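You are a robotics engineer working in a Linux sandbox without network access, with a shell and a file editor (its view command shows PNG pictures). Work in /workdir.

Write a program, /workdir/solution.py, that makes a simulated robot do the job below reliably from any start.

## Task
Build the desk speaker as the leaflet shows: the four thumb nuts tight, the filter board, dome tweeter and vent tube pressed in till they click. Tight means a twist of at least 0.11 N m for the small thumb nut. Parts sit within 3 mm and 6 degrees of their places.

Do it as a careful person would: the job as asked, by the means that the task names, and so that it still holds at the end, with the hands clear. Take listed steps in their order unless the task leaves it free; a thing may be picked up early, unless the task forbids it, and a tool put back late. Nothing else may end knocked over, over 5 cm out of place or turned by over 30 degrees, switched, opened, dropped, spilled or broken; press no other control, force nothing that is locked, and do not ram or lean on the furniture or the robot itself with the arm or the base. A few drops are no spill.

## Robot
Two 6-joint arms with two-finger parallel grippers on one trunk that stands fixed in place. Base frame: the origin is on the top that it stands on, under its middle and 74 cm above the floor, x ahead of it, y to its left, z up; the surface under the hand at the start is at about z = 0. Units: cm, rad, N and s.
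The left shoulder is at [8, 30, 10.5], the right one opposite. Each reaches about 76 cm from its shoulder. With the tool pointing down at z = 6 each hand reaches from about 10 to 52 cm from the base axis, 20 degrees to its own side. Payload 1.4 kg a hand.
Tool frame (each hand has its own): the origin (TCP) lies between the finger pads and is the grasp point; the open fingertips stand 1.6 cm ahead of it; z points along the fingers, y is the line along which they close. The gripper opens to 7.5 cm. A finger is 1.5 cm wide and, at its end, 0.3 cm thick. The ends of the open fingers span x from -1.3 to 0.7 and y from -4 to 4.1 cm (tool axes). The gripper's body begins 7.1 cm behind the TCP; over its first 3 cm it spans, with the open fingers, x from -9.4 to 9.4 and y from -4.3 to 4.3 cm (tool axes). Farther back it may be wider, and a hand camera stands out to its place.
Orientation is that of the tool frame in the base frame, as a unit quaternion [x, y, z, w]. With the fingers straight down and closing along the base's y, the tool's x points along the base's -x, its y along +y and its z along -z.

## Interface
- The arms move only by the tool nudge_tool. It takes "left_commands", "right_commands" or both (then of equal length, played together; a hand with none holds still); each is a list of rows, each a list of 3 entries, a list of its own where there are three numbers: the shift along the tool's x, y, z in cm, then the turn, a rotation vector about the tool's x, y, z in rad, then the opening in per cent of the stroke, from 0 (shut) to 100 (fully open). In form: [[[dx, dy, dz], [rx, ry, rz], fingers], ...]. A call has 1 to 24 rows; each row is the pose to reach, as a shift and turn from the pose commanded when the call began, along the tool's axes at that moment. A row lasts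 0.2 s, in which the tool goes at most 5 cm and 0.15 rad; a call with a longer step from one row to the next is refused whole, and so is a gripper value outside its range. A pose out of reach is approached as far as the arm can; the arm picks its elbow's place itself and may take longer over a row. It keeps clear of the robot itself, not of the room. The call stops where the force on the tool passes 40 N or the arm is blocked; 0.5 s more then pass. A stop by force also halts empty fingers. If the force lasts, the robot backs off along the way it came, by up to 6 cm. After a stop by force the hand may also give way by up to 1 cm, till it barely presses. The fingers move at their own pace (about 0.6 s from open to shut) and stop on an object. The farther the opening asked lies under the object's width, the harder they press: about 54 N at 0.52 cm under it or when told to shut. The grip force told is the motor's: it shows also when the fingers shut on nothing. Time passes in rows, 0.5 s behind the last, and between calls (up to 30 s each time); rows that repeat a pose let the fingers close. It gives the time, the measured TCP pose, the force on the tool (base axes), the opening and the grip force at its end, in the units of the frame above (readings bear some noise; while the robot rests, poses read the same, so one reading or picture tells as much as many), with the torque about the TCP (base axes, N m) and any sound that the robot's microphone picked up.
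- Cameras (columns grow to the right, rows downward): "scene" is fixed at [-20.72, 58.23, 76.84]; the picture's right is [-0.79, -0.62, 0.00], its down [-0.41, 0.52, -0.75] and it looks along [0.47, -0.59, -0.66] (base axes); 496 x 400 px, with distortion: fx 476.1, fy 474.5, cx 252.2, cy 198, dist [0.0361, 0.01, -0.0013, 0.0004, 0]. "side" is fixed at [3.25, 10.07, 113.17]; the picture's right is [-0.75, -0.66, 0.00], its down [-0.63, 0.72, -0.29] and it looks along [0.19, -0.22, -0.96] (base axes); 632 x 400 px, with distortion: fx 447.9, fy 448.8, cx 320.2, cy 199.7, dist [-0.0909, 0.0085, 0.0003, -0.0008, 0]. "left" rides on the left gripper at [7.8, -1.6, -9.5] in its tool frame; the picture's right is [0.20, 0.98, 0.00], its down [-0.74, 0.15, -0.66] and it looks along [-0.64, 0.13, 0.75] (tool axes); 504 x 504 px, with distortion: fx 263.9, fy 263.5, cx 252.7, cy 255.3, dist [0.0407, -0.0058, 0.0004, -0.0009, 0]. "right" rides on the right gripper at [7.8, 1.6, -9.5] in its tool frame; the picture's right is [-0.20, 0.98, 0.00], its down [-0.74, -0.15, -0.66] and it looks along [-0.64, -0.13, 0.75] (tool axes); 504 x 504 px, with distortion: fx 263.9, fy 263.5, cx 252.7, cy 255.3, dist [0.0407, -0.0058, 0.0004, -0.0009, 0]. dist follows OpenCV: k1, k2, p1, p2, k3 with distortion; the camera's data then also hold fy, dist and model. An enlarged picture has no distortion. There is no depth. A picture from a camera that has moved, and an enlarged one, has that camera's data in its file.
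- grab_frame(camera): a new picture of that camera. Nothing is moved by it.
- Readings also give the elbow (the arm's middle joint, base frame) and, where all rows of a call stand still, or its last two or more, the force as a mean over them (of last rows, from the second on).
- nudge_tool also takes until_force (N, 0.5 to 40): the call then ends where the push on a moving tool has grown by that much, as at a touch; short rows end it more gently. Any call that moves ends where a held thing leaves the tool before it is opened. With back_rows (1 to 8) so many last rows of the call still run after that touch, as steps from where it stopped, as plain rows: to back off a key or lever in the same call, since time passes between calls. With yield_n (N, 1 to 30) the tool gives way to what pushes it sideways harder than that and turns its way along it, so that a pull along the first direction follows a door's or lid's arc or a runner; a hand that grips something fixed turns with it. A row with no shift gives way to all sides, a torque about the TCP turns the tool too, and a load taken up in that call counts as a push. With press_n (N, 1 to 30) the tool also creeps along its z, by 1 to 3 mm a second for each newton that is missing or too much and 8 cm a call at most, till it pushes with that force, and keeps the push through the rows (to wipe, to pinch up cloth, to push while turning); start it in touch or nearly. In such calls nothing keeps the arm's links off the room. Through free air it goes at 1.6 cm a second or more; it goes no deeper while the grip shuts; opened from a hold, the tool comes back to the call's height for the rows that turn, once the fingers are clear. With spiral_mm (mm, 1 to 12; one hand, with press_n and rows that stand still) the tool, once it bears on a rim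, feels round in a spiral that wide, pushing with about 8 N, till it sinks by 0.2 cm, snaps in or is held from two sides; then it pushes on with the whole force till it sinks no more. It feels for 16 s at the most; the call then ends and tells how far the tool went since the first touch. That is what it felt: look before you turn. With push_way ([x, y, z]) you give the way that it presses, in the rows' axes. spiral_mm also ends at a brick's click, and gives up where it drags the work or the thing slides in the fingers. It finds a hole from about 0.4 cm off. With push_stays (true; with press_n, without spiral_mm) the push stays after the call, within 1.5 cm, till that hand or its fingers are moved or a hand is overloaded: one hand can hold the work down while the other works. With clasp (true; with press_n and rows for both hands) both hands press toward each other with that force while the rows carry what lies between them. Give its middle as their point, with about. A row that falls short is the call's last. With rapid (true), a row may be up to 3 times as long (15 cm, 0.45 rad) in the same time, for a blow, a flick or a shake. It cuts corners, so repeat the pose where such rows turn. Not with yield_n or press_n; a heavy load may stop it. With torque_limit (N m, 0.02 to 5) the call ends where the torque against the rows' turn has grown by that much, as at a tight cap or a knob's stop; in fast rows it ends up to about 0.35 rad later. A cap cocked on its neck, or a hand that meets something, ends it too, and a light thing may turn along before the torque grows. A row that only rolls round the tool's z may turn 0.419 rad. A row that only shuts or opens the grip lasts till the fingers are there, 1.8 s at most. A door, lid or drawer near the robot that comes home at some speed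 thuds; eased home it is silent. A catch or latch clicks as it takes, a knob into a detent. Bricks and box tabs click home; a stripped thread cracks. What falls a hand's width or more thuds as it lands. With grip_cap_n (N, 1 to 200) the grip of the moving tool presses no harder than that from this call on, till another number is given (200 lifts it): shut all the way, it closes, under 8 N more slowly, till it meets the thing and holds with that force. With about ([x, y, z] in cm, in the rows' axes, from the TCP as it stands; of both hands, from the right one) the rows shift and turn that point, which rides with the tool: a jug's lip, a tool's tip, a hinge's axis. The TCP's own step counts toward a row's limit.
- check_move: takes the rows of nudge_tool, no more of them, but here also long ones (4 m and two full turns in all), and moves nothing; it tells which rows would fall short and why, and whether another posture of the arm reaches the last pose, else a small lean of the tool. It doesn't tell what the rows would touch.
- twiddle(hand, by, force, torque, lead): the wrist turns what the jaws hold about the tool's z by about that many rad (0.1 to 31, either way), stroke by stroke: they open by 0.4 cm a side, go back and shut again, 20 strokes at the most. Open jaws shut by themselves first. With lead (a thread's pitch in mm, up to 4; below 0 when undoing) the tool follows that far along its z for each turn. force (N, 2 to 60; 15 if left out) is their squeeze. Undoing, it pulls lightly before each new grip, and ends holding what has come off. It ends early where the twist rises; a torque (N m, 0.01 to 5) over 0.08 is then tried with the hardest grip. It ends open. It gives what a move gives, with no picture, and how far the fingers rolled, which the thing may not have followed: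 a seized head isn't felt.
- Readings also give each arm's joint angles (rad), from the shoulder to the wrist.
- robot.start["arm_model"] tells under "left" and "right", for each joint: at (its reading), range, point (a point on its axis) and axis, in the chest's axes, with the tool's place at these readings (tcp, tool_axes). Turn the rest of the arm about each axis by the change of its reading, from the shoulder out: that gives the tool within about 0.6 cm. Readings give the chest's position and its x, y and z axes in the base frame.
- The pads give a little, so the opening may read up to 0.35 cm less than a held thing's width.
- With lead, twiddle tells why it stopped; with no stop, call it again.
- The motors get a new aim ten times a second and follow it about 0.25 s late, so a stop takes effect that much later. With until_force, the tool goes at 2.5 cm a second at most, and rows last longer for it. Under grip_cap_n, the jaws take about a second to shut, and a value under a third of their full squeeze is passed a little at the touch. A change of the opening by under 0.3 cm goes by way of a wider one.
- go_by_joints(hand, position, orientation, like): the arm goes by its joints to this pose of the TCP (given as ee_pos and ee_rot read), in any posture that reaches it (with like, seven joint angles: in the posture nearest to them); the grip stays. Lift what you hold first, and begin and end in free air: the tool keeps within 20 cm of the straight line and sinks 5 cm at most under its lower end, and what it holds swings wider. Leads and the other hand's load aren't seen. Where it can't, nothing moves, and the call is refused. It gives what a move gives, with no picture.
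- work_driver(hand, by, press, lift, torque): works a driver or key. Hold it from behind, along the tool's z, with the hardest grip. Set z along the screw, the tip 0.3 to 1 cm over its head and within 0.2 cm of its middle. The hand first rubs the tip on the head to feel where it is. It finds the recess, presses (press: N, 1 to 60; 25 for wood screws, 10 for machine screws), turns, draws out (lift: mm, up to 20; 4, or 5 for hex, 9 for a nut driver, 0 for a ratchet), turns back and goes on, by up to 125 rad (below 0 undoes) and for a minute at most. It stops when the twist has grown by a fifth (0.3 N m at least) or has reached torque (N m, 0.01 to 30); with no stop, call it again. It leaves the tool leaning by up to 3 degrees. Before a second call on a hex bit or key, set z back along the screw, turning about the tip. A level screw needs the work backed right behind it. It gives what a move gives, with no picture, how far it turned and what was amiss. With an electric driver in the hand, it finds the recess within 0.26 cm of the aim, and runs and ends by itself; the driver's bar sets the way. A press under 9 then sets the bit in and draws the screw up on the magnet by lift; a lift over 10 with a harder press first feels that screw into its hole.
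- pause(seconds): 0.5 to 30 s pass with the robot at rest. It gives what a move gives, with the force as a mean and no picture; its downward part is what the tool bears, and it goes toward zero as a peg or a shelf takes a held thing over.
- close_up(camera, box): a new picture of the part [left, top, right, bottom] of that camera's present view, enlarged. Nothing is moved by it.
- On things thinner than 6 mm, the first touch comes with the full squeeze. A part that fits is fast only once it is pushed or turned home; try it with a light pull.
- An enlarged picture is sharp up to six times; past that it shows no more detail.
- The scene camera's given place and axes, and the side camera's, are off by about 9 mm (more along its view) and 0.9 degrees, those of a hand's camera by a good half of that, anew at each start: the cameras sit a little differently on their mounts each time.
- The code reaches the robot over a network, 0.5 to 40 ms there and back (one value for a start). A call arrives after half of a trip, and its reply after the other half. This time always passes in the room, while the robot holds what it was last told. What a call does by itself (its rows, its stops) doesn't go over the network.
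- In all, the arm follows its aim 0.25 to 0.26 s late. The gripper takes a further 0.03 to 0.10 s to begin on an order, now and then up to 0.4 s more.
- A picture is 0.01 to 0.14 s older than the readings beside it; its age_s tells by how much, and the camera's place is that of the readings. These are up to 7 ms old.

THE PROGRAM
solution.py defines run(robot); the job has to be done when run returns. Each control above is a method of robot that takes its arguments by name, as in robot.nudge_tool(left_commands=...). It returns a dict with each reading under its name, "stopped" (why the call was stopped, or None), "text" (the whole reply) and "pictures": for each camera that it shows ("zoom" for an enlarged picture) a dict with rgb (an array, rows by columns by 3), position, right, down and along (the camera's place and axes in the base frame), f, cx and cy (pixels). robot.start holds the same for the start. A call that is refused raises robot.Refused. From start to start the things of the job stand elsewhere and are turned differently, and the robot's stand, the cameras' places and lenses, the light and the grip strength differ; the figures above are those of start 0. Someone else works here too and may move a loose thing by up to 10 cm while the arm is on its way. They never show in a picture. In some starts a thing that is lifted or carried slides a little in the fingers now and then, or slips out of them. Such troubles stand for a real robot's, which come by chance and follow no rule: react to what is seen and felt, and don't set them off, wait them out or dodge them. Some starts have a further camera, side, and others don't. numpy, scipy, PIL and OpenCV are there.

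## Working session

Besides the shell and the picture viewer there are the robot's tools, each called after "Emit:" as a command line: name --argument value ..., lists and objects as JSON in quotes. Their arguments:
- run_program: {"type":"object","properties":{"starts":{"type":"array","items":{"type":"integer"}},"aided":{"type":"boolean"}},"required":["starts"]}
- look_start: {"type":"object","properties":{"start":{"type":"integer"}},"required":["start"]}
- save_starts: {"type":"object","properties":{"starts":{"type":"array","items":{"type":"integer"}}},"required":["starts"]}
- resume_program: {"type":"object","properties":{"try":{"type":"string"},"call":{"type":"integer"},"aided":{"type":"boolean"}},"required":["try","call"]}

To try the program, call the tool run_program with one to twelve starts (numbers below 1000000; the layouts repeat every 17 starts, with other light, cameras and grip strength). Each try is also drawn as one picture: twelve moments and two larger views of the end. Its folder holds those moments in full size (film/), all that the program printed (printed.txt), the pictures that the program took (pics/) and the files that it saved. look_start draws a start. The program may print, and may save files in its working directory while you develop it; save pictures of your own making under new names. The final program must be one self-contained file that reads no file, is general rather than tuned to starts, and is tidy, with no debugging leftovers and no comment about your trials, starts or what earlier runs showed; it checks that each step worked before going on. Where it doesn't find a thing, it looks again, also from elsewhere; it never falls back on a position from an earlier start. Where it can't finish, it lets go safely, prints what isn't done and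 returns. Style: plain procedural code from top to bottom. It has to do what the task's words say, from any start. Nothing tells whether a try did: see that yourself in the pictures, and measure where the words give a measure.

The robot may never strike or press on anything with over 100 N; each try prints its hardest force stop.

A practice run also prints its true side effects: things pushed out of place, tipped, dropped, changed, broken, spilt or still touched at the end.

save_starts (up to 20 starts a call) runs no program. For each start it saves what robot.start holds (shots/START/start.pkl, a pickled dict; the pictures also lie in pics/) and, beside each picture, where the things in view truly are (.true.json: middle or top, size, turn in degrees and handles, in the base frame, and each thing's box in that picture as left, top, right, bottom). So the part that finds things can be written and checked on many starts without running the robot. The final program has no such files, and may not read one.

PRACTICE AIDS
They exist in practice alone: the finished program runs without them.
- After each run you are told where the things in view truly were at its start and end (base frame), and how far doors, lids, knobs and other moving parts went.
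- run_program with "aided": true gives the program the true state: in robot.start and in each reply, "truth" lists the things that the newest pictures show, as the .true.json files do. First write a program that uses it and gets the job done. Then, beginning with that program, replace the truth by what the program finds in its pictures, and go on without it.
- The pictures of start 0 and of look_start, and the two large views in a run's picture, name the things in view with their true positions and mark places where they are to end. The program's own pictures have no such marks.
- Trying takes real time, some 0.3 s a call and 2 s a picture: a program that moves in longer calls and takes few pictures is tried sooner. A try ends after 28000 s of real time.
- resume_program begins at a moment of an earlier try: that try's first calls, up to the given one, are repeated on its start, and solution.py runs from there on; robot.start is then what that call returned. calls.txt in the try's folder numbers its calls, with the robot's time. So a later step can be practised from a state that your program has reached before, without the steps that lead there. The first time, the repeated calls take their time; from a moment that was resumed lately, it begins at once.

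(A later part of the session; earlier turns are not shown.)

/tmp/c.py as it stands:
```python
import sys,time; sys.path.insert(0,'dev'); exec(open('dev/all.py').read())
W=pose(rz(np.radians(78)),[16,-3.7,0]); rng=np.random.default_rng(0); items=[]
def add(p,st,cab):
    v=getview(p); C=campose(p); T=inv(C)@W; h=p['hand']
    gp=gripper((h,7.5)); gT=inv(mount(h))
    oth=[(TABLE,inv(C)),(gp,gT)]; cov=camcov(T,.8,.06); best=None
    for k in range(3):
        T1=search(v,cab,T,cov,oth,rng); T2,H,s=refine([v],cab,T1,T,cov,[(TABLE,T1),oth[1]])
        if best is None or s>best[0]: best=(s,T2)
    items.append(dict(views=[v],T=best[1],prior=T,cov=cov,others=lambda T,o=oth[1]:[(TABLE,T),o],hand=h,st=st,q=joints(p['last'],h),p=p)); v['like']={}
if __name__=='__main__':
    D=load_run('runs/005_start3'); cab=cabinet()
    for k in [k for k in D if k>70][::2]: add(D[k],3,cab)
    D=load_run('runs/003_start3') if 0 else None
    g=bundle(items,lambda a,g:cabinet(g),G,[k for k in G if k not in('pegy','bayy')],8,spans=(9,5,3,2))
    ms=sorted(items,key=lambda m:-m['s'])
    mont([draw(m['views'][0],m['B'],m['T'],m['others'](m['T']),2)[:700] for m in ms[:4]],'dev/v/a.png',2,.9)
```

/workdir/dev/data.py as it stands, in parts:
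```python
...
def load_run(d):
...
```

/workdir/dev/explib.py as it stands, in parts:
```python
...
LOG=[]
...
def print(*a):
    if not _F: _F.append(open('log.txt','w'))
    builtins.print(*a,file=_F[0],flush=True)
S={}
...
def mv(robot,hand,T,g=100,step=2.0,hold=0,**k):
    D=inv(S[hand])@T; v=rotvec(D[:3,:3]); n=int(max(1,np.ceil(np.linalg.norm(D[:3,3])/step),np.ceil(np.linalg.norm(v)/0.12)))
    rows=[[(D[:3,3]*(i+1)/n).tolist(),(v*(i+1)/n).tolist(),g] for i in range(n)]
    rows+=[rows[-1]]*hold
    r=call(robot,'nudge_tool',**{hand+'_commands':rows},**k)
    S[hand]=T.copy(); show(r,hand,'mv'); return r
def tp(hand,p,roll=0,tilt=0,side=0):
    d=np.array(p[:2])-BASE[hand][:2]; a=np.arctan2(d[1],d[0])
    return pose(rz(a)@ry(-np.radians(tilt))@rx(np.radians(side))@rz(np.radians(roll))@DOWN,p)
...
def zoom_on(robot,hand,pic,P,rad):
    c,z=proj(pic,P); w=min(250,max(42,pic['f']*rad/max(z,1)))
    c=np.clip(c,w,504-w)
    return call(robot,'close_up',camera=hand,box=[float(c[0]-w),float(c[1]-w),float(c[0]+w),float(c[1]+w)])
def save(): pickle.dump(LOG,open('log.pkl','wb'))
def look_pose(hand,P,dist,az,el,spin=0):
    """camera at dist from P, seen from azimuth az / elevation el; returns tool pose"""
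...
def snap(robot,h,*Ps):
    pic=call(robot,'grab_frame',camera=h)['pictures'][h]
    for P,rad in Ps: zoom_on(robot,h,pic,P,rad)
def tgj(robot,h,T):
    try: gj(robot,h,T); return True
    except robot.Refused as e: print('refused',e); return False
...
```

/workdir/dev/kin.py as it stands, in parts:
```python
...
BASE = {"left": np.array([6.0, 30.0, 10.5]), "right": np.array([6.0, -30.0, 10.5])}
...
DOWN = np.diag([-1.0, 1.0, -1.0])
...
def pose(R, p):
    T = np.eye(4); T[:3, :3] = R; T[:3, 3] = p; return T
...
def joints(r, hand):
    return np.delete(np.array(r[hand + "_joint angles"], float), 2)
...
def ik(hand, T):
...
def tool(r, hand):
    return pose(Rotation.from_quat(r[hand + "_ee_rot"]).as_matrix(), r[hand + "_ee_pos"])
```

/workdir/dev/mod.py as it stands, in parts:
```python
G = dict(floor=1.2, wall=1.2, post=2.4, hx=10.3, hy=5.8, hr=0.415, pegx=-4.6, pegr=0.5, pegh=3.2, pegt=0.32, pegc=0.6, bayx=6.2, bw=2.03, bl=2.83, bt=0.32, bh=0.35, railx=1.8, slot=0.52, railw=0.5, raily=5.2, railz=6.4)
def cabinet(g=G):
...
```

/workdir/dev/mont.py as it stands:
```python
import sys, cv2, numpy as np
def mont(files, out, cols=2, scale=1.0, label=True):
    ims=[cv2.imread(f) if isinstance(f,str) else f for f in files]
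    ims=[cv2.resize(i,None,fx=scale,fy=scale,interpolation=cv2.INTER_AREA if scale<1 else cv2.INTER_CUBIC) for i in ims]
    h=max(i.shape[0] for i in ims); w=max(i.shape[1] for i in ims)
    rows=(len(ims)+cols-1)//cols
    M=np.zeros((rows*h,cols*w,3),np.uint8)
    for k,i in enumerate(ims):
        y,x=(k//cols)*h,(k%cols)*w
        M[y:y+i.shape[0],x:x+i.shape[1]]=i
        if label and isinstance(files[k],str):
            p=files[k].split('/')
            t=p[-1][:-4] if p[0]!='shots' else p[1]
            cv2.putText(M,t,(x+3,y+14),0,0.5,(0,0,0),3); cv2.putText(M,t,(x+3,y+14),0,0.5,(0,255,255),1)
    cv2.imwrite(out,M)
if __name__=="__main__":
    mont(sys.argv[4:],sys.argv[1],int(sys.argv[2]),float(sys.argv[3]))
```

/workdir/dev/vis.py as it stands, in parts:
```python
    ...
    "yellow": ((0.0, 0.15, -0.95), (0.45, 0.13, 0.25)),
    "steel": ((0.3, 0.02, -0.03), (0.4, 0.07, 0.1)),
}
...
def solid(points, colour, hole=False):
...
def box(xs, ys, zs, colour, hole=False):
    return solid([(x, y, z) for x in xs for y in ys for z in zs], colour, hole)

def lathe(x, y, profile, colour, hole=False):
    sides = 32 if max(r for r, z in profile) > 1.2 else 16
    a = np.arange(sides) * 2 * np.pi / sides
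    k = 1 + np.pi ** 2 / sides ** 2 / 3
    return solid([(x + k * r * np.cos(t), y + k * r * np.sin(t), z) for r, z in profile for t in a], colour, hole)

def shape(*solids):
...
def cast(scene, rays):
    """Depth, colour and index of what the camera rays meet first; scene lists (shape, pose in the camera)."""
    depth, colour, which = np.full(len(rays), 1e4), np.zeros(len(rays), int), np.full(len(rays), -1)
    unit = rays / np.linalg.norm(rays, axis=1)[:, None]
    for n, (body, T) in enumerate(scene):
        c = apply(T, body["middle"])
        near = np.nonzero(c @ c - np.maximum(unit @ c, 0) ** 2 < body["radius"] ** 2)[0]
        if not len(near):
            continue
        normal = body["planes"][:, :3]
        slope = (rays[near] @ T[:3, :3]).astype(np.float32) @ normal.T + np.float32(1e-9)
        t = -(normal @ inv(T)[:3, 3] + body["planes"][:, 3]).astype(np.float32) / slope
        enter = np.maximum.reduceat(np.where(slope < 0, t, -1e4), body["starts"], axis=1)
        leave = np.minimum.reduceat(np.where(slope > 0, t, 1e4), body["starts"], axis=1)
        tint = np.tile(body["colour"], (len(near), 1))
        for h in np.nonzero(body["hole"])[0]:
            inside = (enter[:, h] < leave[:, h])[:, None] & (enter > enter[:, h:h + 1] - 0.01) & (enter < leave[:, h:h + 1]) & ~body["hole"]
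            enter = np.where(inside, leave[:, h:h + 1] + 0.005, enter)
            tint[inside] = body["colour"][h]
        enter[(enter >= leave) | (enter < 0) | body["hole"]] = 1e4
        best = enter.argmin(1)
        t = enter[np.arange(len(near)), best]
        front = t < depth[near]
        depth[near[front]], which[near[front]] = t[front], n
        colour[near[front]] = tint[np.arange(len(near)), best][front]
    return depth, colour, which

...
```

View /workdir/dev/v/a.png

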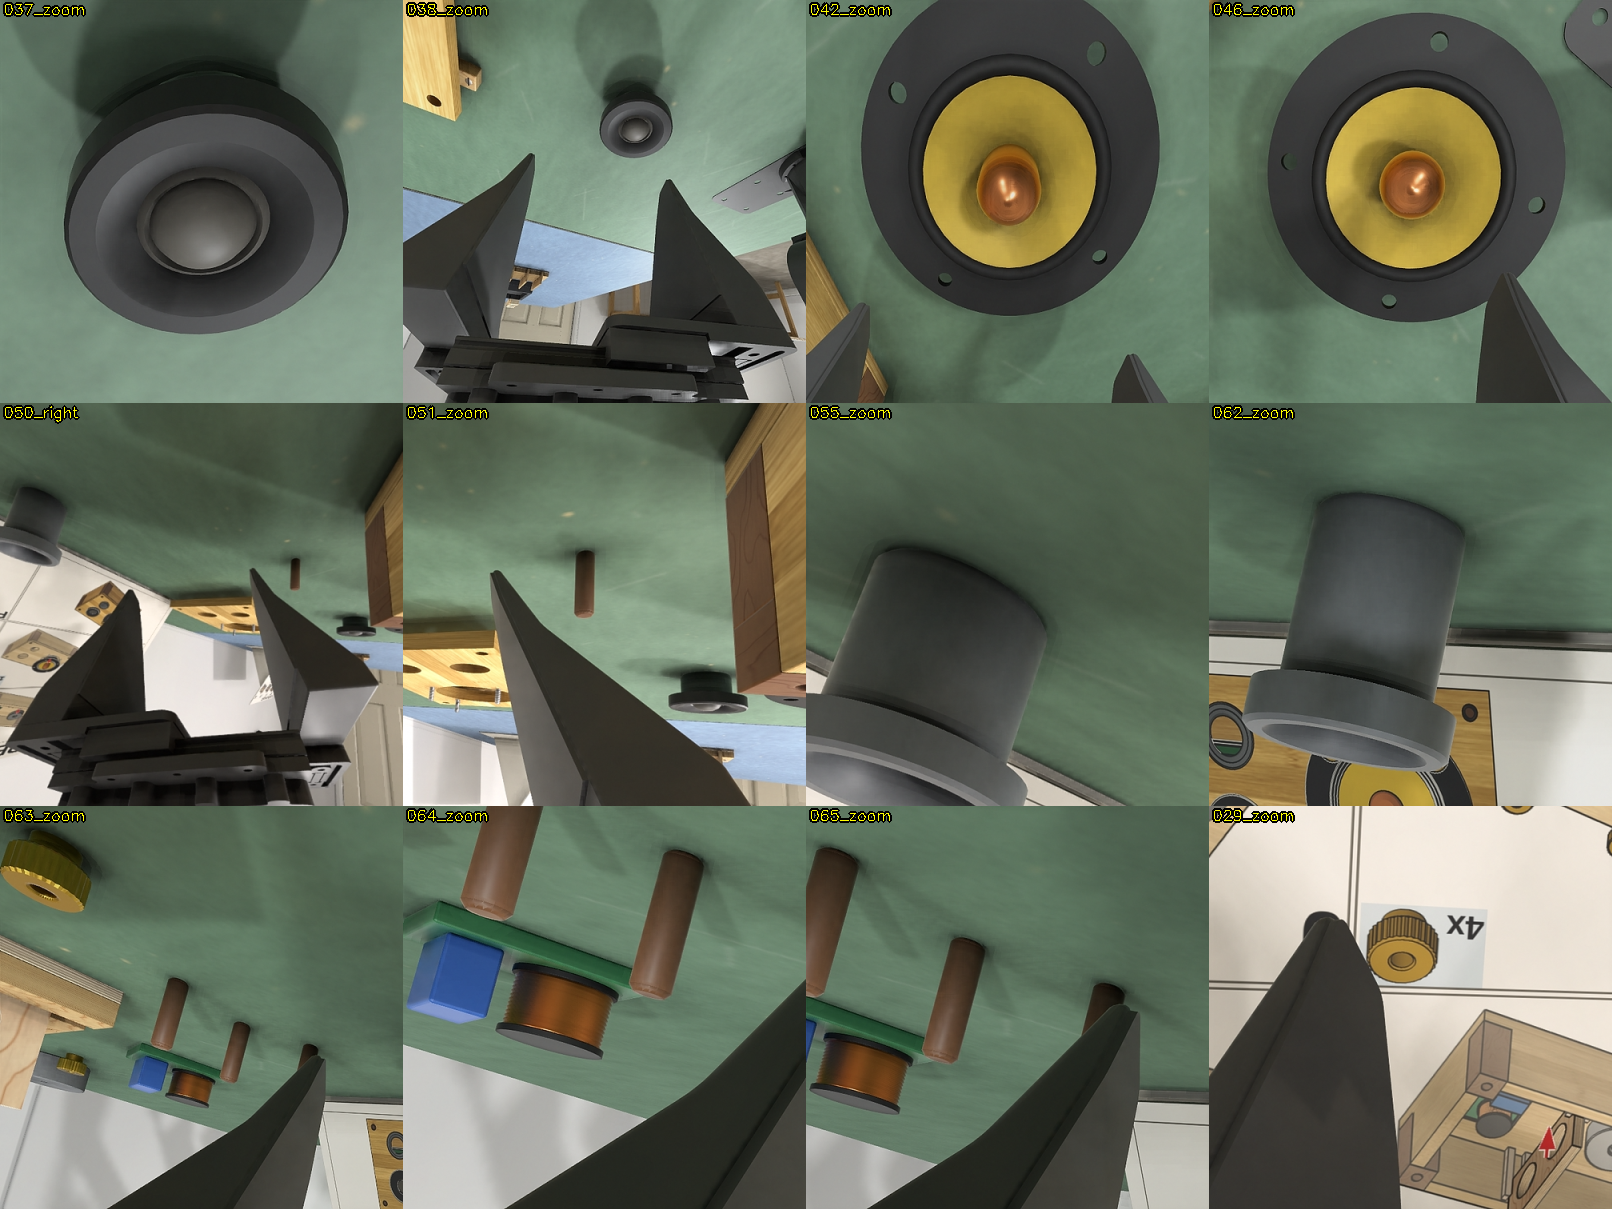

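```bash
cd /workdir && cat /tmp/k4.py | head -70; cat /tmp/c3.py | head -40
```

```text
exec(open('/tmp/k3.py').read().split('for st in (3,20)')[0])
def chain(h,q,ex):
    s=SIGN[h]; T=pose(np.eye(3),BASE[h])
    steps=[(rz(s[0]*q[0]),[0,0,0]),(ry(q[1]),[2,0,0]),(ry(q[2]-np.pi/2),[0,0,26.405]),(ry(q[3]-np.pi/2),[24.5,0,6]),(rx(s[4]*(q[4]-np.pi/2)),[0,0,-7.4]),(rz(s[5]*q[5]),[0,0,0])]
    for k,(R,p) in enumerate(steps): T=T@pose(np.eye(3),p)@twist(ex[k])@pose(R,[0,0,0])
    return T@pose(DOWN,[-4.4,0,-16.63])
for st in (3,20):
  for h in ('left','right'):
    L=[o for o in O if o['st']==st and o['hand']==h]
    tq=np.array([torques(h,o['q']) for o in L])
    for mode in ('split','baseT','baseR','lens','axes','toolR','toolRT','all'):
        def res(x,raw=False):
            W=pose(rz(np.radians(78)+x[2]),[16+x[0],-3.7+x[1],0]); R=[]
            ex=np.zeros((6,6)); y=x[27:]
            if mode=='baseT': ex[0,:3]=y[:3]*20
            if mode=='baseR': ex[0,3:]=y[:3]
            if mode=='lens': ex[:,:3]=y[:18].reshape(6,3)*10
            if mode=='axes': ex[:,3:]=y[:18].reshape(6,3)
            if mode=='all': ex=y.reshape(6,6)*[10,10,10,1,1,1]
            for o,t in zip(L,tq):
                q=o['q']+x[9:15]+x[15:21]*t+x[21:27]*o['dq']
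                pred=chain(h,q,ex)
                if mode=='split': pred[:3,3]=fk(h,q+y[:6])[:3,3]
                if mode=='toolR': pred=pred@twist(np.r_[0,0,0,y[:3]])
                if mode=='toolRT': pred=pred@twist(y[:6]*[20,20,20,1,1,1])
                meas=W@inv(o['T'])@inv(o['M']@twist(x[3:9]))
                R.append(np.r_[meas[:3,3]-pred[:3,3],np.degrees(rotvec(meas[:3,:3]@pred[:3,:3].T))])
            R=np.array(R)
            if raw: return R
            return np.r_[(R/[.04,.04,.04,.12,.12,.12]).ravel(),x[:3]/[.03,.03,.005],x[3:9]/[.1,.1,.2,.006,.006,.006],x[9:15]/.06,x[15:21]/.01,x[21:27]/.003,y/.03]
        n={'split':6,'baseT':3,'baseR':3,'lens':18,'axes':18,'toolR':3,'toolRT':6,'all':36}[mode]
        r=least_squares(res,np.zeros(27+n),max_nfev=6); x=r.x; R=res(x,True)
        print(st,h,mode,round(r.cost),'rms',np.sqrt((R**2).mean(0)).round(2),'off',np.degrees(x[9:15]).round(1),'comp',np.degrees(x[16:20]).round(2),np.degrees(x[27:]).round(1) if n<10 else '')
import sys,time; sys.path.insert(0,'dev'); exec(open('/tmp/c.py').read().split("if __name__")[0])
cab=cabinet(); out=[]
for st in (3,20,37):
    D=load_run(f'runs/005_start{st}'); items.clear()
    for k in [k for k in D if k>70]: add(D[k],st,cab)
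    for h in ('left','right'):
        ms=[m for m in items if m['hand']==h]
        X=[]
        for m in ms[:12]:
            T=inv(mount(h)); cov=camcov(T,.35,.007); gp=gripper((h,7.5)); oth=[(TABLE,m['T']),(cab,m['T'])]
            T2,H,s=refine(m['views'],gp,search(m['views'][0],gp,T,cov,oth,rng),T,cov,oth); X.append(untwist(inv(T)@T2)); m['views'][0]['like']={}
        M=inv(inv(mount(h))@twist(np.median(X,0))); print(st,h,np.median(X,0),np.std(X,0))
        for m in ms:
            T,H,s=refine(m['views'],cab,m['T'],m['prior'],m['cov'],[(TABLE,m['T']),(gripper((h,7.5)),inv(M))])
            out.append(dict(st=st,hand=h,q=m['q'],T=T,H=H,s=s,M=M,C=campose(m['p']),F=m['p']['last'][h+'_ft_force']))
pickle.dump(out,open('dev/cal.pkl','wb')); print(np.percentile([o['s'] for o in out],[0,5,10,20,50]))
```

```bash
cd /workdir && python3 - <<'E'
s=open('dev/vis.py').read()
s=s.replace('''            inside = (enter[:, h] < leave[:, h])[:, None] & (enter > enter[:, h:h + 1] - 0.01) & (enter < leave[:, h:h + 1]) & ~body["hole"]
            enter = np.where(inside, leave[:, h:h + 1] + 0.005, enter)
            tint[inside] = body["colour"][h]
''','''            inside = (enter[:, h] < leave[:, h])[:, None] & (enter[:, :h] > enter[:, h:h + 1] - 0.01) & (enter[:, :h] < leave[:, h:h + 1]) & ~body["hole"][:h]
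            enter[:, :h] = np.where(inside, leave[:, h:h + 1] + 0.005, enter[:, :h])
            tint[:, :h][inside] = body["colour"][h]
''')
s=s.replace('''    "steel":''','''    "brass": ((-0.2, 0.35, -1.1), (0.5, 0.15, 0.35)),
    "slate": ((-0.4, -0.03, 0.03), (0.45, 0.06, 0.06)),
    "ply": ((0.3, 0.22, -0.3), (0.35, 0.07, 0.13)),
    "steel":''')
open('dev/vis.py','w').write(s)
m=open('dev/mod.py').read()
m=m.replace("floor=1.2,","floor=1.2,").replace("slot=0.52, railw=0.5, raily=5.2, railz=6.4","slot=0.48, railw=0.6, raily=5.2, railz=6.7")
m+='''
P={}
P['ring']=dict(c=0.1,hr=0.6)
P['nut']=dict(cr=0.6,cz=0.5,c=0.07,hr=0.28,hc=0.36,R=0.9)
P['dowel']=dict(c=0.08,R=0.4)
P['tube']=dict(r=1.6,fz=3.7,c=0.1,c0=0.08,b1=1.65,b0=1.3,bz=4.0)
P['tweeter']=dict(r=1.8,fz=1.7,c=0.1,c0=0.08,h1=2.0,h0=1.2,hz=2.0,dr=1.0,dz=2.6)
P['driver']=dict(mr=3.0,mz=2.0,br=3.5,fz=3.6,ft=4.0,hR=4.7,hr=0.33,c1=3.2,c0=1.1,cz=2.8,pr=1.0,pz=6.0,sr=3.7,sz=4.2)
P['baffle']=dict(t=1.2,bx=-4.6,br=3.7,sd=3.32,sr=0.25,tx=5.0,ty=2.9,tr=1.85,vx=6.0,vy=-2.9,vr=1.65,hr=0.42)
P['board']=dict(t=0.4,cx=0.0,cy=1.2,cr=1.3,wr=1.2,c0=0.6,c1=2.0,cz=2.2,x0=-1.5,x1=1.5,y0=-2.3,y1=-0.7,bz=2.6)
P['brace']=dict(wy=2.6,wz=2.95,wr=1.5)
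def part(k,g=None):
    if k=='cabinet': return cabinet(g or G)
    g=g or P[k]; globals().update({'_'+a:b for a,b in g.items()})
    if k=='ring': return shape(lathe(0,0,[(2.7-_c,0),(2.7,_c),(2.7,2.2-_c),(2.7-_c,2.2)],'grey'),lathe(0,0,[(_hr,0),(_hr,2.2)],'slate',True))
    if k=='nut': return shape(lathe(0,0,[(_cr,0),(_cr,_cz)],'brass'),lathe(0,0,[(_R-_c,_cz),(_R,_cz+_c),(_R,1.4-_c),(_R-_c,1.4)],'brass'),lathe(0,0,[(_hr,0),(_hr,1.4)],'brass',True))
    if k=='dowel': return shape(lathe(0,0,[(_R-_c,0),(_R,_c),(_R,3-_c),(_R-_c,3)],'walnut'))
    if k=='tube': return shape(lathe(0,0,[(_r-_c0,0),(_r,_c0),(_r,_fz)],'slate'),lathe(0,0,[(2,_fz),(2,4.5-_c),(2-_c,4.5)],'slate'),lathe(0,0,[(_b0,_bz),(_b1,4.5)],'slate',True),lathe(0,0,[(_b0,0),(_b0,_bz+.05)],'slate',True))
    if k=='tweeter': return shape(lathe(0,0,[(_r-_c0,0),(_r,_c0),(_r,_fz)],'black'),lathe(0,0,[(2.6,_fz),(2.6,2.7-_c),(2.6-_c,2.7)],'black'),lathe(0,0,[(_h0,_hz),(_h1,2.7)],'black',True),lathe(0,0,[(_dr,_hz),(.72*_dr,_hz+.62*(_dz-_hz)),(.3*_dr,_dz)],'slate'))
    if k=='driver':
        return shape(lathe(0,0,[(_mr,0),(_mr,_mz)],'black'),lathe(0,0,[(_mr-.5,_mz),(_br,_fz)],'black'),lathe(0,0,[(5.5,_fz),(5.5,_ft)],'black'),
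            *[lathe(a*_hR*.7071,b*_hR*.7071,[(_hr,_fz),(_hr,_ft)],'black',True) for a in(-1,1) for b in(-1,1)],
            lathe(0,0,[(_c0,_cz),(_c1,_ft)],'yellow',True),lathe(0,0,[(_pr,_cz),(_pr,_pz),(.87*_pr,_pz+.5*(7-_pz)),(.5*_pr,_pz+.87*(7-_pz)),(.1,7)],'copper'))
    if k=='baffle':
        return shape(box((-11.5,11.5),(-7,7),(0,_t),'oak'),*[lathe(x,y,[(r,0),(r,_t)],'oak',True) for x,y,r in((_bx,0,_br),(_tx,_ty,_tr),(_vx,_vy,_vr))],
            *[lathe(a*10.3,b*5.8,[(_hr,0),(_hr,_t)],'hole',True) for a in(-1,1) for b in(-1,1)],*[lathe(_bx+a*_sd,b*_sd,[(_sr,_t),(_sr,2.6)],'steel') for a in(-1,1) for b in(-1,1)])
    if k=='board':
        return shape(box((-2,2),(-2.8,2.8),(0,_t),'pcb'),lathe(_cx,_cy,[(_cr,_t),(_cr,_c0)],'black'),lathe(_cx,_cy,[(_wr,_c0),(_wr,_c1)],'copper'),lathe(_cx,_cy,[(_cr,_c1),(_cr,_cz)],'black'),box((_x0,_x1),(_y0,_y1),(_t,_bz),'blue'))
    if k=='brace':
        a=np.arange(32)*np.pi/16
        return shape(box((-.45,.45),(-5.75,5.75),(0,5.9),'ply'),*[solid([(x,s*_wy+_wr*np.cos(t),_wz+_wr*np.sin(t)) for x in(-.45,.45) for t in a],'ply',True) for s in(-1,1)])
'''
open('dev/mod.py','w').write(m)
E
cat > dev/e3.py <<'E'
SH={'desk speaker cabinet':'cabinet','damping ring':'ring','window brace':'brace','walnut dowel':'dowel','front baffle':'baffle','bass driver':'driver','filter board':'board','small thumb nut':'nut','dome tweeter':'tweeter','bass vent tube':'tube'}
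def run(robot):
    S['r']=robot.start
    TH=[t for t in robot.start['truth'] if t['name'] in SH] if isinstance(robot.start['truth'],list) else [t for t in robot.start['truth']['things'] if t['name'] in SH]
    for h in ('left','right'): S[h]=tool(robot.start,h)
    for h in ('left','right'): mv(robot,h,tp(h,[35,BASE[h][1],22],0,25))
    rng=np.random.default_rng(1)
    def pts(T): return np.array([[0,0,1.6],[0,4.5,1.6],[0,-4.5,1.6],[11,0,-10],[9.4,3,-8],[9.4,-3,-8],[-9,4,-7],[-9,-4,-7],[0,6,-6],[0,-6,-6]])@T[:3,:3].T+T[:3,3]
    for h in ('left','right'):
        done=set()
        for t in TH:
            k=SH[t['name']]; c=np.array(t['centre'])
            mine=np.hypot(*(c-BASE[h])[:2])<=np.hypot(*(c-BASE['left' if h=='right' else 'right'])[:2])
            if k in done or not mine: continue
            done.add(k); R=np.linalg.norm(t['size'])/2
            for el in (.42,.6,.9,1.3):
                for n in range(3000):
                    T=look_pose(h,c,rng.uniform(20,30)+R+(12 if el<.7 else 0),rng.uniform(-np.pi,np.pi),el+rng.uniform(-.1,.1),rng.uniform(-.6,.6)+np.pi)
                    p=pts(T)
                    if ik(h,T)[1]<0.05 or p[:,2].min()<11 or p[:,0].max()>54 or np.hypot(*T[:2,3])<20 or p[:,0].min()<10 or T[2,2]>-.3 or abs(T[1,3]-BASE[h][1])>35: continue
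                    if tgj(robot,h,T):
                        r=S['r']; s=1 if h=='left' else -1
                        C=tool(r,h)@pose(np.array([[.2*s,.98,0],[-.74,.15*s,-.66],[-.64,.13*s,.75]]).T,[7.8,-1.6*s,-9.5])
                        pic=dict(position=C[:3,3],right=C[:3,0],down=C[:3,1],along=C[:3,2],cx=252,cy=252,f=264)
                        if el in(.6,1.3): snap(robot,h)
                        zoom_on(robot,h,pic,c,R+3); LOG[-1]['args']['kind']=k; LOG[-1]['args']['thing']=t
                        break
        tgj(robot,h,tp(h,[35,BASE[h][1],22],0,25))
    h='right'
    T0=tp(h,[35,-25,12],0,0); tgj(robot,h,T0)
    for ax in range(3):
        for d in (.03,.03,.03,.03,.1,.1,-.03,-.03,-.03,-.03,-.1,-.1,-.1,.3,-.3):
            v=np.zeros(3); v[ax]=d; mv(robot,h,pose(S[h][:3,:3],S[h][:3,3]+v))
    for d in (-1,-1,2,-2,.5):
        mv(robot,h,pose(S[h][:3,:3],S[h][:3,3]+[0,0,d]),step=.3)
    save()
E
cat dev/kin.py dev/explib.py dev/e3.py > solution.py; python3 - <<'E'
exec(open('/workdir/solution.py').read())
for sp in (0,np.pi):
    rng=np.random.default_rng(0); n=0
    for i in range(2000):
        T=look_pose('left',[30,20,2],35,rng.uniform(-3.14,3.14),.5,sp+rng.uniform(-.6,.6)); n+=ik('left',T)[1]>.05
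    builtins.print(sp,n,T[:3,2],T[:3,3])
E
```

```text
0 0 [ 0.69  0.11 -0.71] [11.85 15.78 17.02]
3.141592653589793 65 [ 0.89  0.41 -0.2 ] [ 8.99 11.32  9.5 ]
```

```bash
cd /workdir && sed -i 's/T\[2,2\]>-.3 or/T[2,2]>0.05 or/; s/p\[:,2\].min()<11/p[:,2].min()<9.5/' dev/e3.py && cat dev/kin.py dev/explib.py dev/e3.py > solution.py
```

```text
(no output)
```

Emit:
run_program --starts '[4,6,11,0]' --aided true

```text
start 4: the program ran to its end; ended at 93 s after 110 calls; force stops 0; side effects: none; picture: runs/006_start4/film.png
truly, at the start (base frame, cm): desk speaker cabinet middle [33.7, 24.2, 3.6], turned -92.0 degrees; damping ring middle [53.9, -15.7, 1.1], turned -1.0 degrees; window brace middle [35.0, 4.5, 3.6], turned -90.0 degrees; walnut dowel middle [38.6, -16.7, 1.5], turned 134.0 degrees; walnut dowel middle [41.2, -9.9, 1.5], turned 11.0 degrees; walnut dowel middle [43.4, 32.5, 1.5], turned -178.0 degrees; walnut dowel middle [47.3, -5.1, 1.5], turned 8.0 degrees; front baffle middle [53.5, 59.7, 2.5], turned -131.0 degrees; bass driver middle [25.5, 46.7, 3.5], turned -85.0 degrees; filter board middle [19.3, 18.5, 1.3], turned 82.0 degrees; small thumb nut middle [27.5, -22.0, 0.7], turned 65.0 degrees; small thumb nut middle [20.7, 11.1, 0.7], turned 172.0 degrees; small thumb nut middle [23.6, 2.2, 0.7], turned 79.0 degrees; small thumb nut middle [46.9, 8.1, 0.7], turned -89.0 degrees; dome tweeter middle [13.6, 46.7, 1.4], turned 12.0 degrees; bass vent tube middle [26.3, 8.7, 2.3], turned -95.0 degrees
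truly, at the end (base frame, cm): desk speaker cabinet middle [33.7, 24.2, 3.6], turned -92.0 degrees; damping ring middle [53.9, -15.7, 1.1], turned -1.0 degrees; window brace middle [35.0, 4.5, 3.6], turned -90.0 degrees; walnut dowel middle [38.6, -16.7, 1.5], turned 134.0 degrees; walnut dowel middle [41.2, -9.9, 1.5], turned 11.0 degrees; walnut dowel middle [43.4, 32.5, 1.5], turned -178.0 degrees; walnut dowel middle [47.3, -5.1, 1.5], turned 8.0 degrees; front baffle middle [53.5, 59.7, 2.5], turned -131.0 degrees; bass driver middle [25.5, 46.7, 3.5], turned -85.0 degrees; filter board middle [19.3, 18.5, 1.3], turned 82.0 degrees; small thumb nut middle [33.5, -24.1, 0.7], turned 68.0 degrees; small thumb nut middle [20.7, 11.1, 0.7], turned 172.0 degrees; small thumb nut middle [23.6, 2.2, 0.7], turned 79.0 degrees; small thumb nut middle [46.9, 8.1, 0.7], turned -89.0 degrees; dome tweeter middle [13.6, 46.7, 1.4], turned 12.0 degrees; bass vent tube middle [26.3, 8.7, 2.3], turned -95.0 degrees

start 6: the program ran to its end; ended at 95 s after 123 calls; force stops 0; side effects: none; picture: runs/006_start6/film.png
truly, at the start (base frame, cm): desk speaker cabinet middle [21.6, 0.5, 3.6], turned 66.0 degrees; damping ring middle [58.5, -35.9, 1.1], turned 119.0 degrees; window brace middle [35.0, -15.5, 3.6], turned -90.0 degrees; walnut dowel middle [50.9, -6.4, 1.5], turned -76.0 degrees; walnut dowel middle [48.1, -19.7, 1.5], turned -73.0 degrees; walnut dowel middle [14.8, -15.9, 1.5], turned -156.0 degrees; walnut dowel middle [49.7, -26.9, 1.5], turned 113.0 degrees; front baffle middle [50.6, 42.6, 2.5], turned 158.0 degrees; bass driver middle [42.8, 21.4, 3.5], turned -9.0 degrees; filter board middle [49.1, 0.2, 1.3], turned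 -94.0 degrees; small thumb nut middle [46.6, -39.5, 0.7], turned 53.0 degrees; small thumb nut middle [30.1, -29.5, 0.7], turned -115.0 degrees; small thumb nut middle [35.9, -7.1, 0.7], turned -12.0 degrees; small thumb nut middle [53.2, -24.7, 0.7], turned 177.0 degrees; dome tweeter middle [31.6, 22.7, 1.4], turned -77.0 degrees; bass vent tube middle [53.7, -17.2, 2.3], turned 95.0 degrees
truly, at the end (base frame, cm): desk speaker cabinet middle [21.6, 0.5, 3.6], turned 66.0 degrees; damping ring middle [58.5, -35.9, 1.1], turned 119.0 degrees; window brace middle [35.0, -15.5, 3.6], turned -90.0 degrees; walnut dowel middle [50.9, -6.4, 1.5], turned -76.0 degrees; walnut dowel middle [48.1, -19.7, 1.5], turned -73.0 degrees; walnut dowel middle [14.8, -15.9, 1.5], turned -156.0 degrees; walnut dowel middle [49.7, -26.9, 1.5], turned 113.0 degrees; front baffle middle [50.6, 42.6, 2.5], turned 158.0 degrees; bass driver middle [42.8, 21.4, 3.5], turned -9.0 degrees; filter board middle [49.1, 0.2, 1.3], turned -94.0 degrees; small thumb nut middle [46.6, -39.5, 0.7], turned 53.0 degrees; small thumb nut middle [30.1, -29.5, 0.7], turned -115.0 degrees; small thumb nut middle [35.9, -7.1, 0.7], turned -12.0 degrees; small thumb nut middle [53.2, -24.7, 0.7], turned 177.0 degrees; dome tweeter middle [31.6, 22.7, 1.4], turned -77.0 degrees; bass vent tube middle [53.7, -17.2, 2.3], turned 95.0 degrees

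start 11: the program ran to its end; ended at 91 s after 112 calls; force stops 1, the hardest at 40 N; side effects: none; picture: runs/006_start11/film.png
truly, at the start (base frame, cm): desk speaker cabinet middle [31.7, 22.6, 3.6], turned -87.0 degrees; damping ring middle [52.7, -4.8, 1.1], turned -20.0 degrees; window brace middle [35.0, 4.5, 3.6], turned -90.0 degrees; walnut dowel middle [15.7, 18.8, 1.5], turned -90.0 degrees; walnut dowel middle [50.3, 15.3, 1.5], turned 93.0 degrees; walnut dowel middle [48.6, 30.1, 1.5], turned -108.0 degrees; walnut dowel middle [41.5, 25.1, 1.5], turned -101.0 degrees; front baffle middle [48.0, 53.7, 2.5], turned -90.0 degrees; bass driver middle [23.9, 45.1, 3.5], turned -18.0 degrees; filter board middle [55.0, -17.0, 1.3], turned -119.0 degrees; small thumb nut middle [50.5, 19.2, 0.7], turned -37.0 degrees; small thumb nut middle [16.4, 15.7, 0.7], turned 171.0 degrees; small thumb nut middle [44.2, 16.9, 0.7], turned 157.0 degrees; small thumb nut middle [29.5, -14.7, 0.7], turned -80.0 degrees; dome tweeter middle [28.4, 62.1, 1.4], turned 117.0 degrees; bass vent tube middle [43.5, 32.4, 2.3], turned -22.0 degrees
truly, at the end (base frame, cm): desk speaker cabinet middle [34.2, 35.3, 3.6], turned -61.0 degrees; damping ring middle [52.7, -4.8, 1.1], turned -20.0 degrees; window brace middle [35.0, 4.5, 3.6], turned -90.0 degrees; walnut dowel middle [15.7, 18.8, 1.5], turned -90.0 degrees; walnut dowel middle [50.3, 15.3, 1.5], turned 93.0 degrees; walnut dowel middle [50.5, 33.4, 0.4], turned -172.0 degrees; walnut dowel middle [54.9, 31.1, 0.4], turned 131.0 degrees; front baffle middle [48.0, 53.7, 2.5], turned -90.0 degrees; bass driver middle [22.5, 48.8, 3.5], turned -21.0 degrees; filter board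 middle [55.0, -17.0, 1.3], turned -119.0 degrees; small thumb nut middle [50.5, 19.2, 0.7], turned -37.0 degrees; small thumb nut middle [16.4, 15.7, 0.7], turned 171.0 degrees; small thumb nut middle [44.2, 16.9, 0.7], turned 157.0 degrees; small thumb nut middle [29.5, -14.7, 0.7], turned -80.0 degrees; dome tweeter middle [28.4, 62.1, 1.4], turned 117.0 degrees; bass vent tube middle [48.6, 38.9, 2.3], turned -155.0 degrees

start 0: the program ran to its end; ended at 89 s after 110 calls; force stops 0; side effects: none; picture: runs/006_start0/film.png
truly, at the start (base frame, cm): desk speaker cabinet middle [18.9, -12.8, 3.6], turned 95.0 degrees; damping ring middle [54.1, -47.3, 1.1], turned 64.0 degrees; window brace middle [35.0, -25.5, 3.6], turned -90.0 degrees; walnut dowel middle [52.7, -24.6, 1.5], turned 3.0 degrees; walnut dowel middle [43.4, -36.2, 1.5], turned 70.0 degrees; walnut dowel middle [26.3, -33.6, 1.5], turned -37.0 degrees; front baffle middle [28.8, 31.6, 1.9], turned -177.0 degrees; bass driver middle [25.0, 7.4, 3.5], turned -175.0 degrees; filter board middle [46.1, -18.4, 1.3], turned -16.0 degrees; small thumb nut middle [29.8, -4.4, 0.7], turned 56.0 degrees; small thumb nut middle [50.8, -34.2, 0.7], turned -95.0 degrees; small thumb nut middle [19.3, -39.5, 0.7], turned -120.0 degrees; small thumb nut middle [47.5, -44.2, 0.7], turned -127.0 degrees; dome tweeter middle [46.0, -0.6, 1.4], turned 160.0 degrees; bass vent tube middle [47.3, -8.6, 2.3], turned 12.0 degrees; leaflet middle [65.9, -2.7, 13.3], turned -90.0 degrees
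truly, at the end (base frame, cm): desk speaker cabinet middle [16.8, -8.4, 3.6], turned 104.0 degrees; damping ring middle [54.1, -47.3, 1.1], turned 64.0 degrees; window brace middle [35.0, -25.5, 3.6], turned -90.0 degrees; walnut dowel middle [52.7, -24.6, 1.5], turned 3.0 degrees; walnut dowel middle [43.4, -36.2, 1.5], turned 70.0 degrees; walnut dowel middle [23.9, -30.2, 1.5], turned -117.0 degrees; walnut dowel middle [26.3, -33.6, 1.5], turned -37.0 degrees; front baffle middle [28.8, 31.6, 1.9], turned -177.0 degrees; bass driver middle [25.2, 8.3, 3.5], turned 175.0 degrees; filter board middle [46.1, -18.4, 1.3], turned -16.0 degrees; small thumb nut middle [29.8, -4.4, 0.7], turned 56.0 degrees; small thumb nut middle [50.8, -34.2, 0.7], turned -95.0 degrees; small thumb nut middle [19.3, -39.5, 0.7], turned -120.0 degrees; small thumb nut middle [47.5, -44.2, 0.7], turned -127.0 degrees; dome tweeter middle [46.0, -0.6, 1.4], turned 160.0 degrees; bass vent tube middle [47.3, -8.6, 2.3], turned 12.0 degrees
```

```bash
cd /workdir && python3 - <<'E'
exec(open('dev/all.py').read())
for st in (4,6):
    L=pickle.load(open(f'runs/006_start{st}/log.pkl','rb'))[-51:]
    p0=np.array(L[0]['right_ee_pos']); c=np.zeros(3); out=[]
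    q0=joints(L[0],'right')
    for e in L[1:]:
        c=c+DOWN@np.array(e['args']['right_commands'][-1][0]); out.append((c.copy(),np.array(e['right_ee_pos'])-p0))
    for ax in range(3):
        print(st,'xyz'[ax],'cmd ',' '.join(f"{o[0][ax]*10:5.1f}" for o in out[ax*15:ax*15+15]))
        for a in range(3): print('    m'+'xyz'[a],' ',' '.join(f"{o[1][a]*10:5.1f}" for o in out[ax*15:ax*15+15]))
    print([tuple(np.round((o[1]-o[0])*10,1).tolist()) for o in out[45:]], L[-1]['right_ee_pos'],L[-1]['right_joint angles'],L[-1]['right_ee_rot'])
D=load_run('runs/006_start6'); L=pickle.load(open('runs/006_start6/log.pkl','rb'))
ks=[e['args'].get('kind') for e in L for c in e['pictures']]
f=[p['file'] for p,k in zip(D.values(),ks) if k in('driver','board','brace')]
mont(f,'dev/v/a.png',4,.7)
E
```

```text
Traceback (most recent call last):
  File "<stdin>", line 1, in <module>
  File "<string>", line 3, in <module>
ModuleNotFoundError: No module named 'mont'
```

View /workdir/dev/v/a.png

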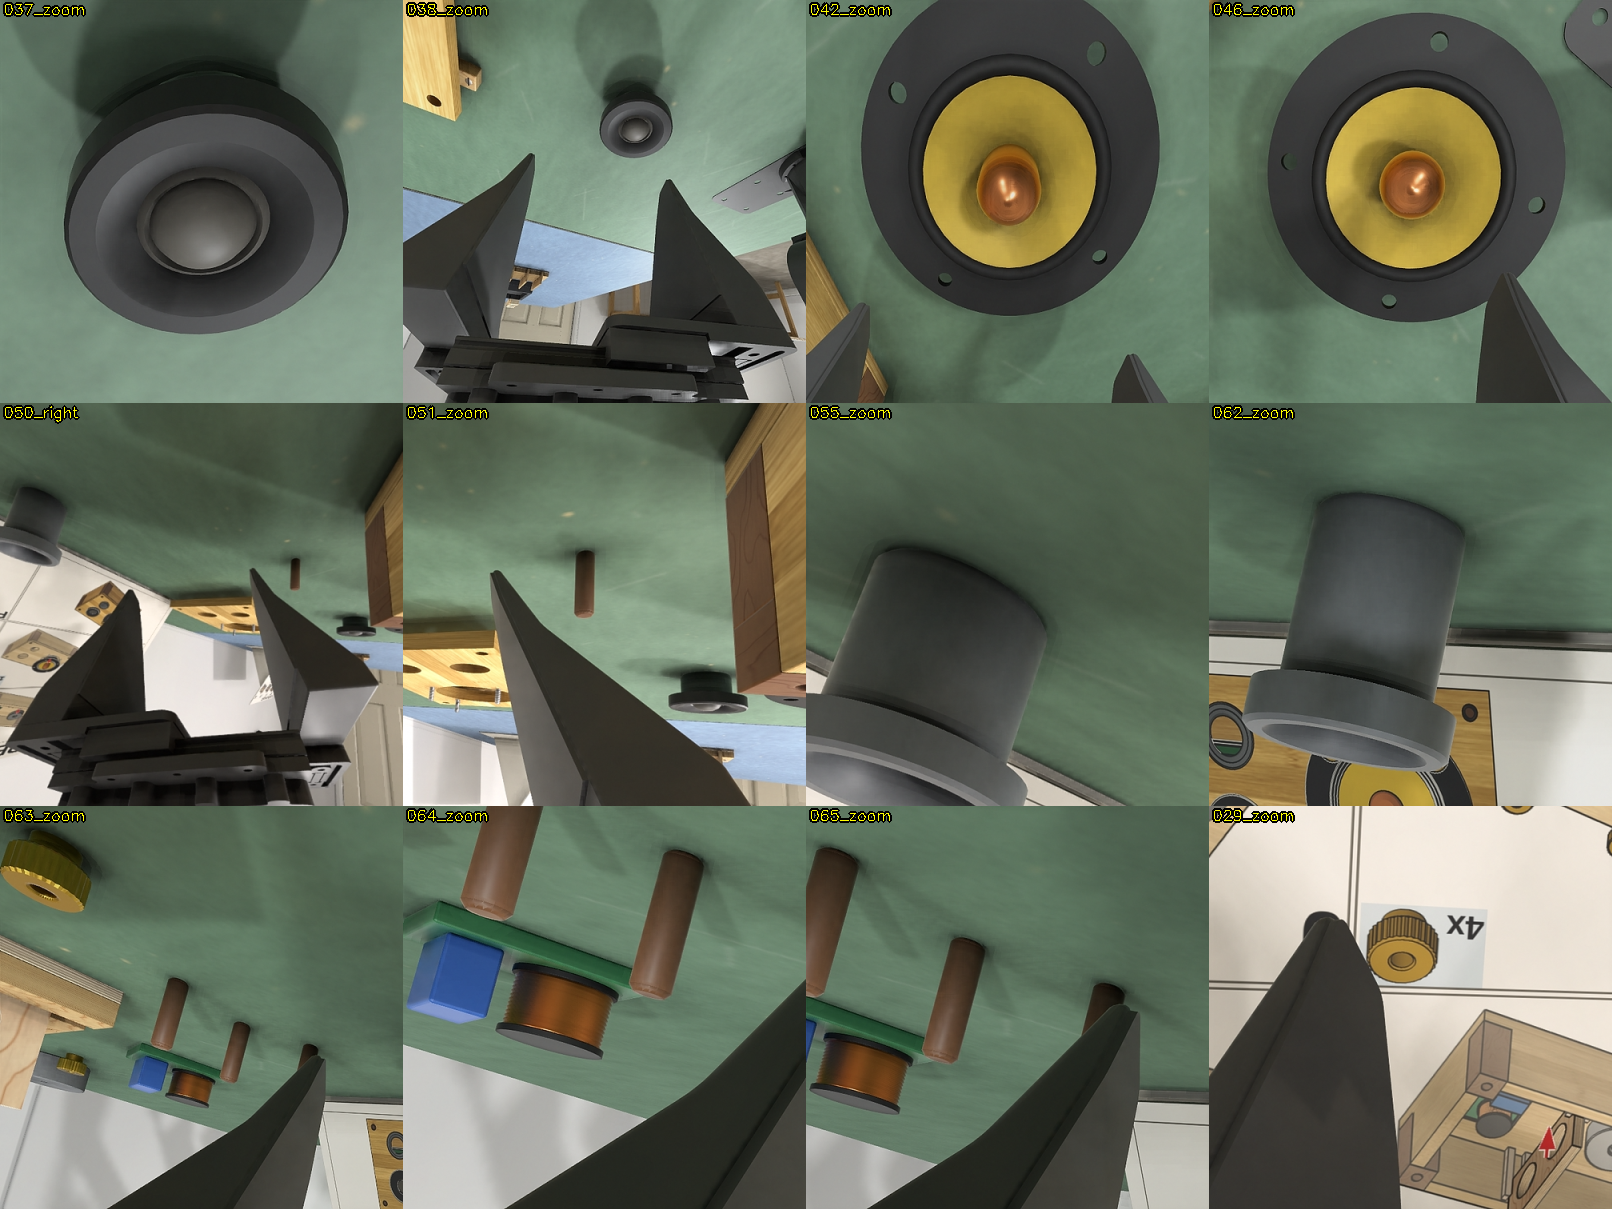

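```bash
cd /workdir && sed -i '1s/.*/import sys,time; sys.path.insert(0,"\/workdir\/dev")/' dev/all.py && python3 - <<'E'
exec(open('dev/all.py').read())
for st in (4,6):
    L=pickle.load(open(f'runs/006_start{st}/log.pkl','rb'))[-51:]
    p0=np.array(L[0]['right_ee_pos']); c=np.zeros(3); out=[]
    q0=joints(L[0],'right')
    for e in L[1:]:
        c=c+DOWN@np.array(e['args']['right_commands'][-1][0]); out.append((c.copy(),np.array(e['right_ee_pos'])-p0))
    for ax in range(3):
        print(st,'xyz'[ax],'cmd ',' '.join(f"{o[0][ax]*10:5.1f}" for o in out[ax*15:ax*15+15]))
        for a in range(3): print('    m'+'xyz'[a],' ',' '.join(f"{o[1][a]*10:5.1f}" for o in out[ax*15:ax*15+15]))
    print([tuple(np.round((o[1]-o[0])*10,1).tolist()) for o in out[45:]], L[-1]['right_ee_pos'],L[-1]['right_joint angles'],L[-1]['right_ee_rot'])
D=load_run('runs/006_start6'); L=pickle.load(open('runs/006_start6/log.pkl','rb'))
ks=[e['args'].get('kind') for e in L for c in e['pictures']]
f=[p['file'] for p,k in zip(D.values(),ks) if k in('driver','brace')]
mont(f,'dev/v/a.png',4,.7)
E
```

```text
4 x cmd    0.3   0.6   0.9   1.2   2.2   3.2   2.9   2.6   2.3   2.0   1.0   0.0  -1.0   2.0  -1.0
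    mx    -0.1  -0.1  -0.1  -0.1   1.0   2.0   2.1   2.1   2.3   2.2   1.8   1.1  -0.5   0.5  -0.4
    my     1.2   1.3   1.3   1.3   1.2   1.0   1.3   1.3   1.8   1.8   1.8   1.7   1.2   1.6   1.4
    mz     0.3   0.3   0.4   0.4   0.4   0.3   0.4   0.4   0.6   0.5   0.3  -0.4  -0.9   0.2  -1.2
4 y cmd    0.5   0.8   1.1   1.4   2.3   3.3   3.0   2.7   2.4   2.1   1.2   0.2  -0.8   2.1  -0.8
    mx    -0.8  -0.8  -0.8  -0.8  -1.1  -1.2  -1.3  -1.3  -1.6  -1.3  -1.2  -1.1  -0.9  -1.3  -1.2
    my     2.1   2.1   2.5   2.4   2.9   4.6   4.6   4.6   4.4   4.4   3.4   2.9   2.3   3.9   2.3
    mz    -1.2  -1.2  -1.3  -1.3  -1.2  -1.3  -1.3  -1.3  -1.1  -1.2  -0.8  -0.8  -0.8  -0.9  -0.4
4 z cmd    0.3   0.6   0.9   1.2   2.2   3.2   2.9   2.6   2.3   2.0   1.0   0.0  -1.0   2.0  -1.0
    mx    -1.9  -1.6  -1.6  -2.2  -2.0  -1.9  -1.9  -1.7  -1.7  -1.7  -1.6  -1.7  -1.9  -2.8  -1.6
    my     2.3   2.0   2.0   1.9   1.9   1.9   1.9   1.8   1.8   1.8   1.7   1.7   1.7   2.1   1.7
    mz     0.1   0.1   0.1   0.4   0.3   1.3   1.3   1.3   1.3   1.3   1.1  -0.1   0.0   0.4  -0.4
[(-0.7, 2.4, 1.3), (-0.8, 2.4, 1.8), (-1.0, 2.0, -2.4), (-2.0, 2.6, 1.3), (-1.5, 2.5, -1.5)] [34.8, -24.99, 10.22] [0.171, 0.25, 0.0, 1.634, 1.262, 1.569, 0.0] [-0.085, 0.996, 0.001, -0.002]
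6 x cmd    0.3   0.6   0.9   1.2   2.2   3.2   2.9   2.6   2.3   2.0   1.0   0.0  -1.0   2.0  -1.0
    mx     0.0   0.0  -0.8  -0.6  -0.2   0.7   0.8   0.8   0.8   0.6   0.4  -1.3  -2.3  -1.1  -2.6
    my     1.1   1.1   1.0   0.7   0.5   0.9   0.8   1.0   0.9   1.1   1.2   0.7   0.9   0.5   0.8
    mz    -0.3  -0.3   0.0  -0.9  -1.6  -1.2  -1.1  -1.1  -1.2  -1.3  -1.2  -2.7  -2.1  -1.2  -2.7
6 y cmd    0.5   0.8   1.1   1.4   2.3   3.3   3.0   2.7   2.4   2.1   1.2   0.2  -0.8   2.1  -0.8
    mx    -2.7  -2.7  -2.7  -2.7  -2.7  -3.1  -3.1  -3.1  -3.1  -3.1  -2.8  -2.7  -2.7  -2.9  -2.6
    my     0.8   1.5   1.5   2.2   2.2   3.1   3.2   3.2   2.9   2.9   2.4   2.0   1.6   2.8   1.0
    mz    -2.7  -2.7  -2.7  -2.7  -2.7  -2.6  -2.5  -2.5  -2.5  -2.5  -2.7  -2.7  -2.4  -2.6  -2.4
6 z cmd    0.3   0.6   0.9   1.2   2.2   3.2   2.9   2.6   2.3   2.0   1.0   0.0  -1.0   2.0  -1.0
    mx    -2.6  -2.6  -3.1  -3.0  -3.5  -4.2  -4.1  -4.1  -3.9  -3.9  -3.7  -3.4  -3.5  -4.1  -2.9
    my     1.0   1.0   1.3   1.2   0.9   0.8   0.8   0.8   1.0   1.0   0.7   1.0   0.5   1.0   0.7
    mz    -2.4  -2.4  -1.8  -1.8  -1.6  -1.4  -1.4  -1.3  -1.2  -1.2  -1.2  -1.4  -2.8  -1.7  -2.8
[(-2.1, 2.2, -1.1), (-2.1, 1.8, -0.3), (-2.4, 1.3, -3.8), (-1.8, 1.3, 0.0), (-3.3, 1.4, -3.6)] [34.77, -25.05, 10.2] [0.169, 0.25, 0.0, 1.635, 1.26, 1.567, -0.002] [-0.085, 0.996, 0.001, -0.002]
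```

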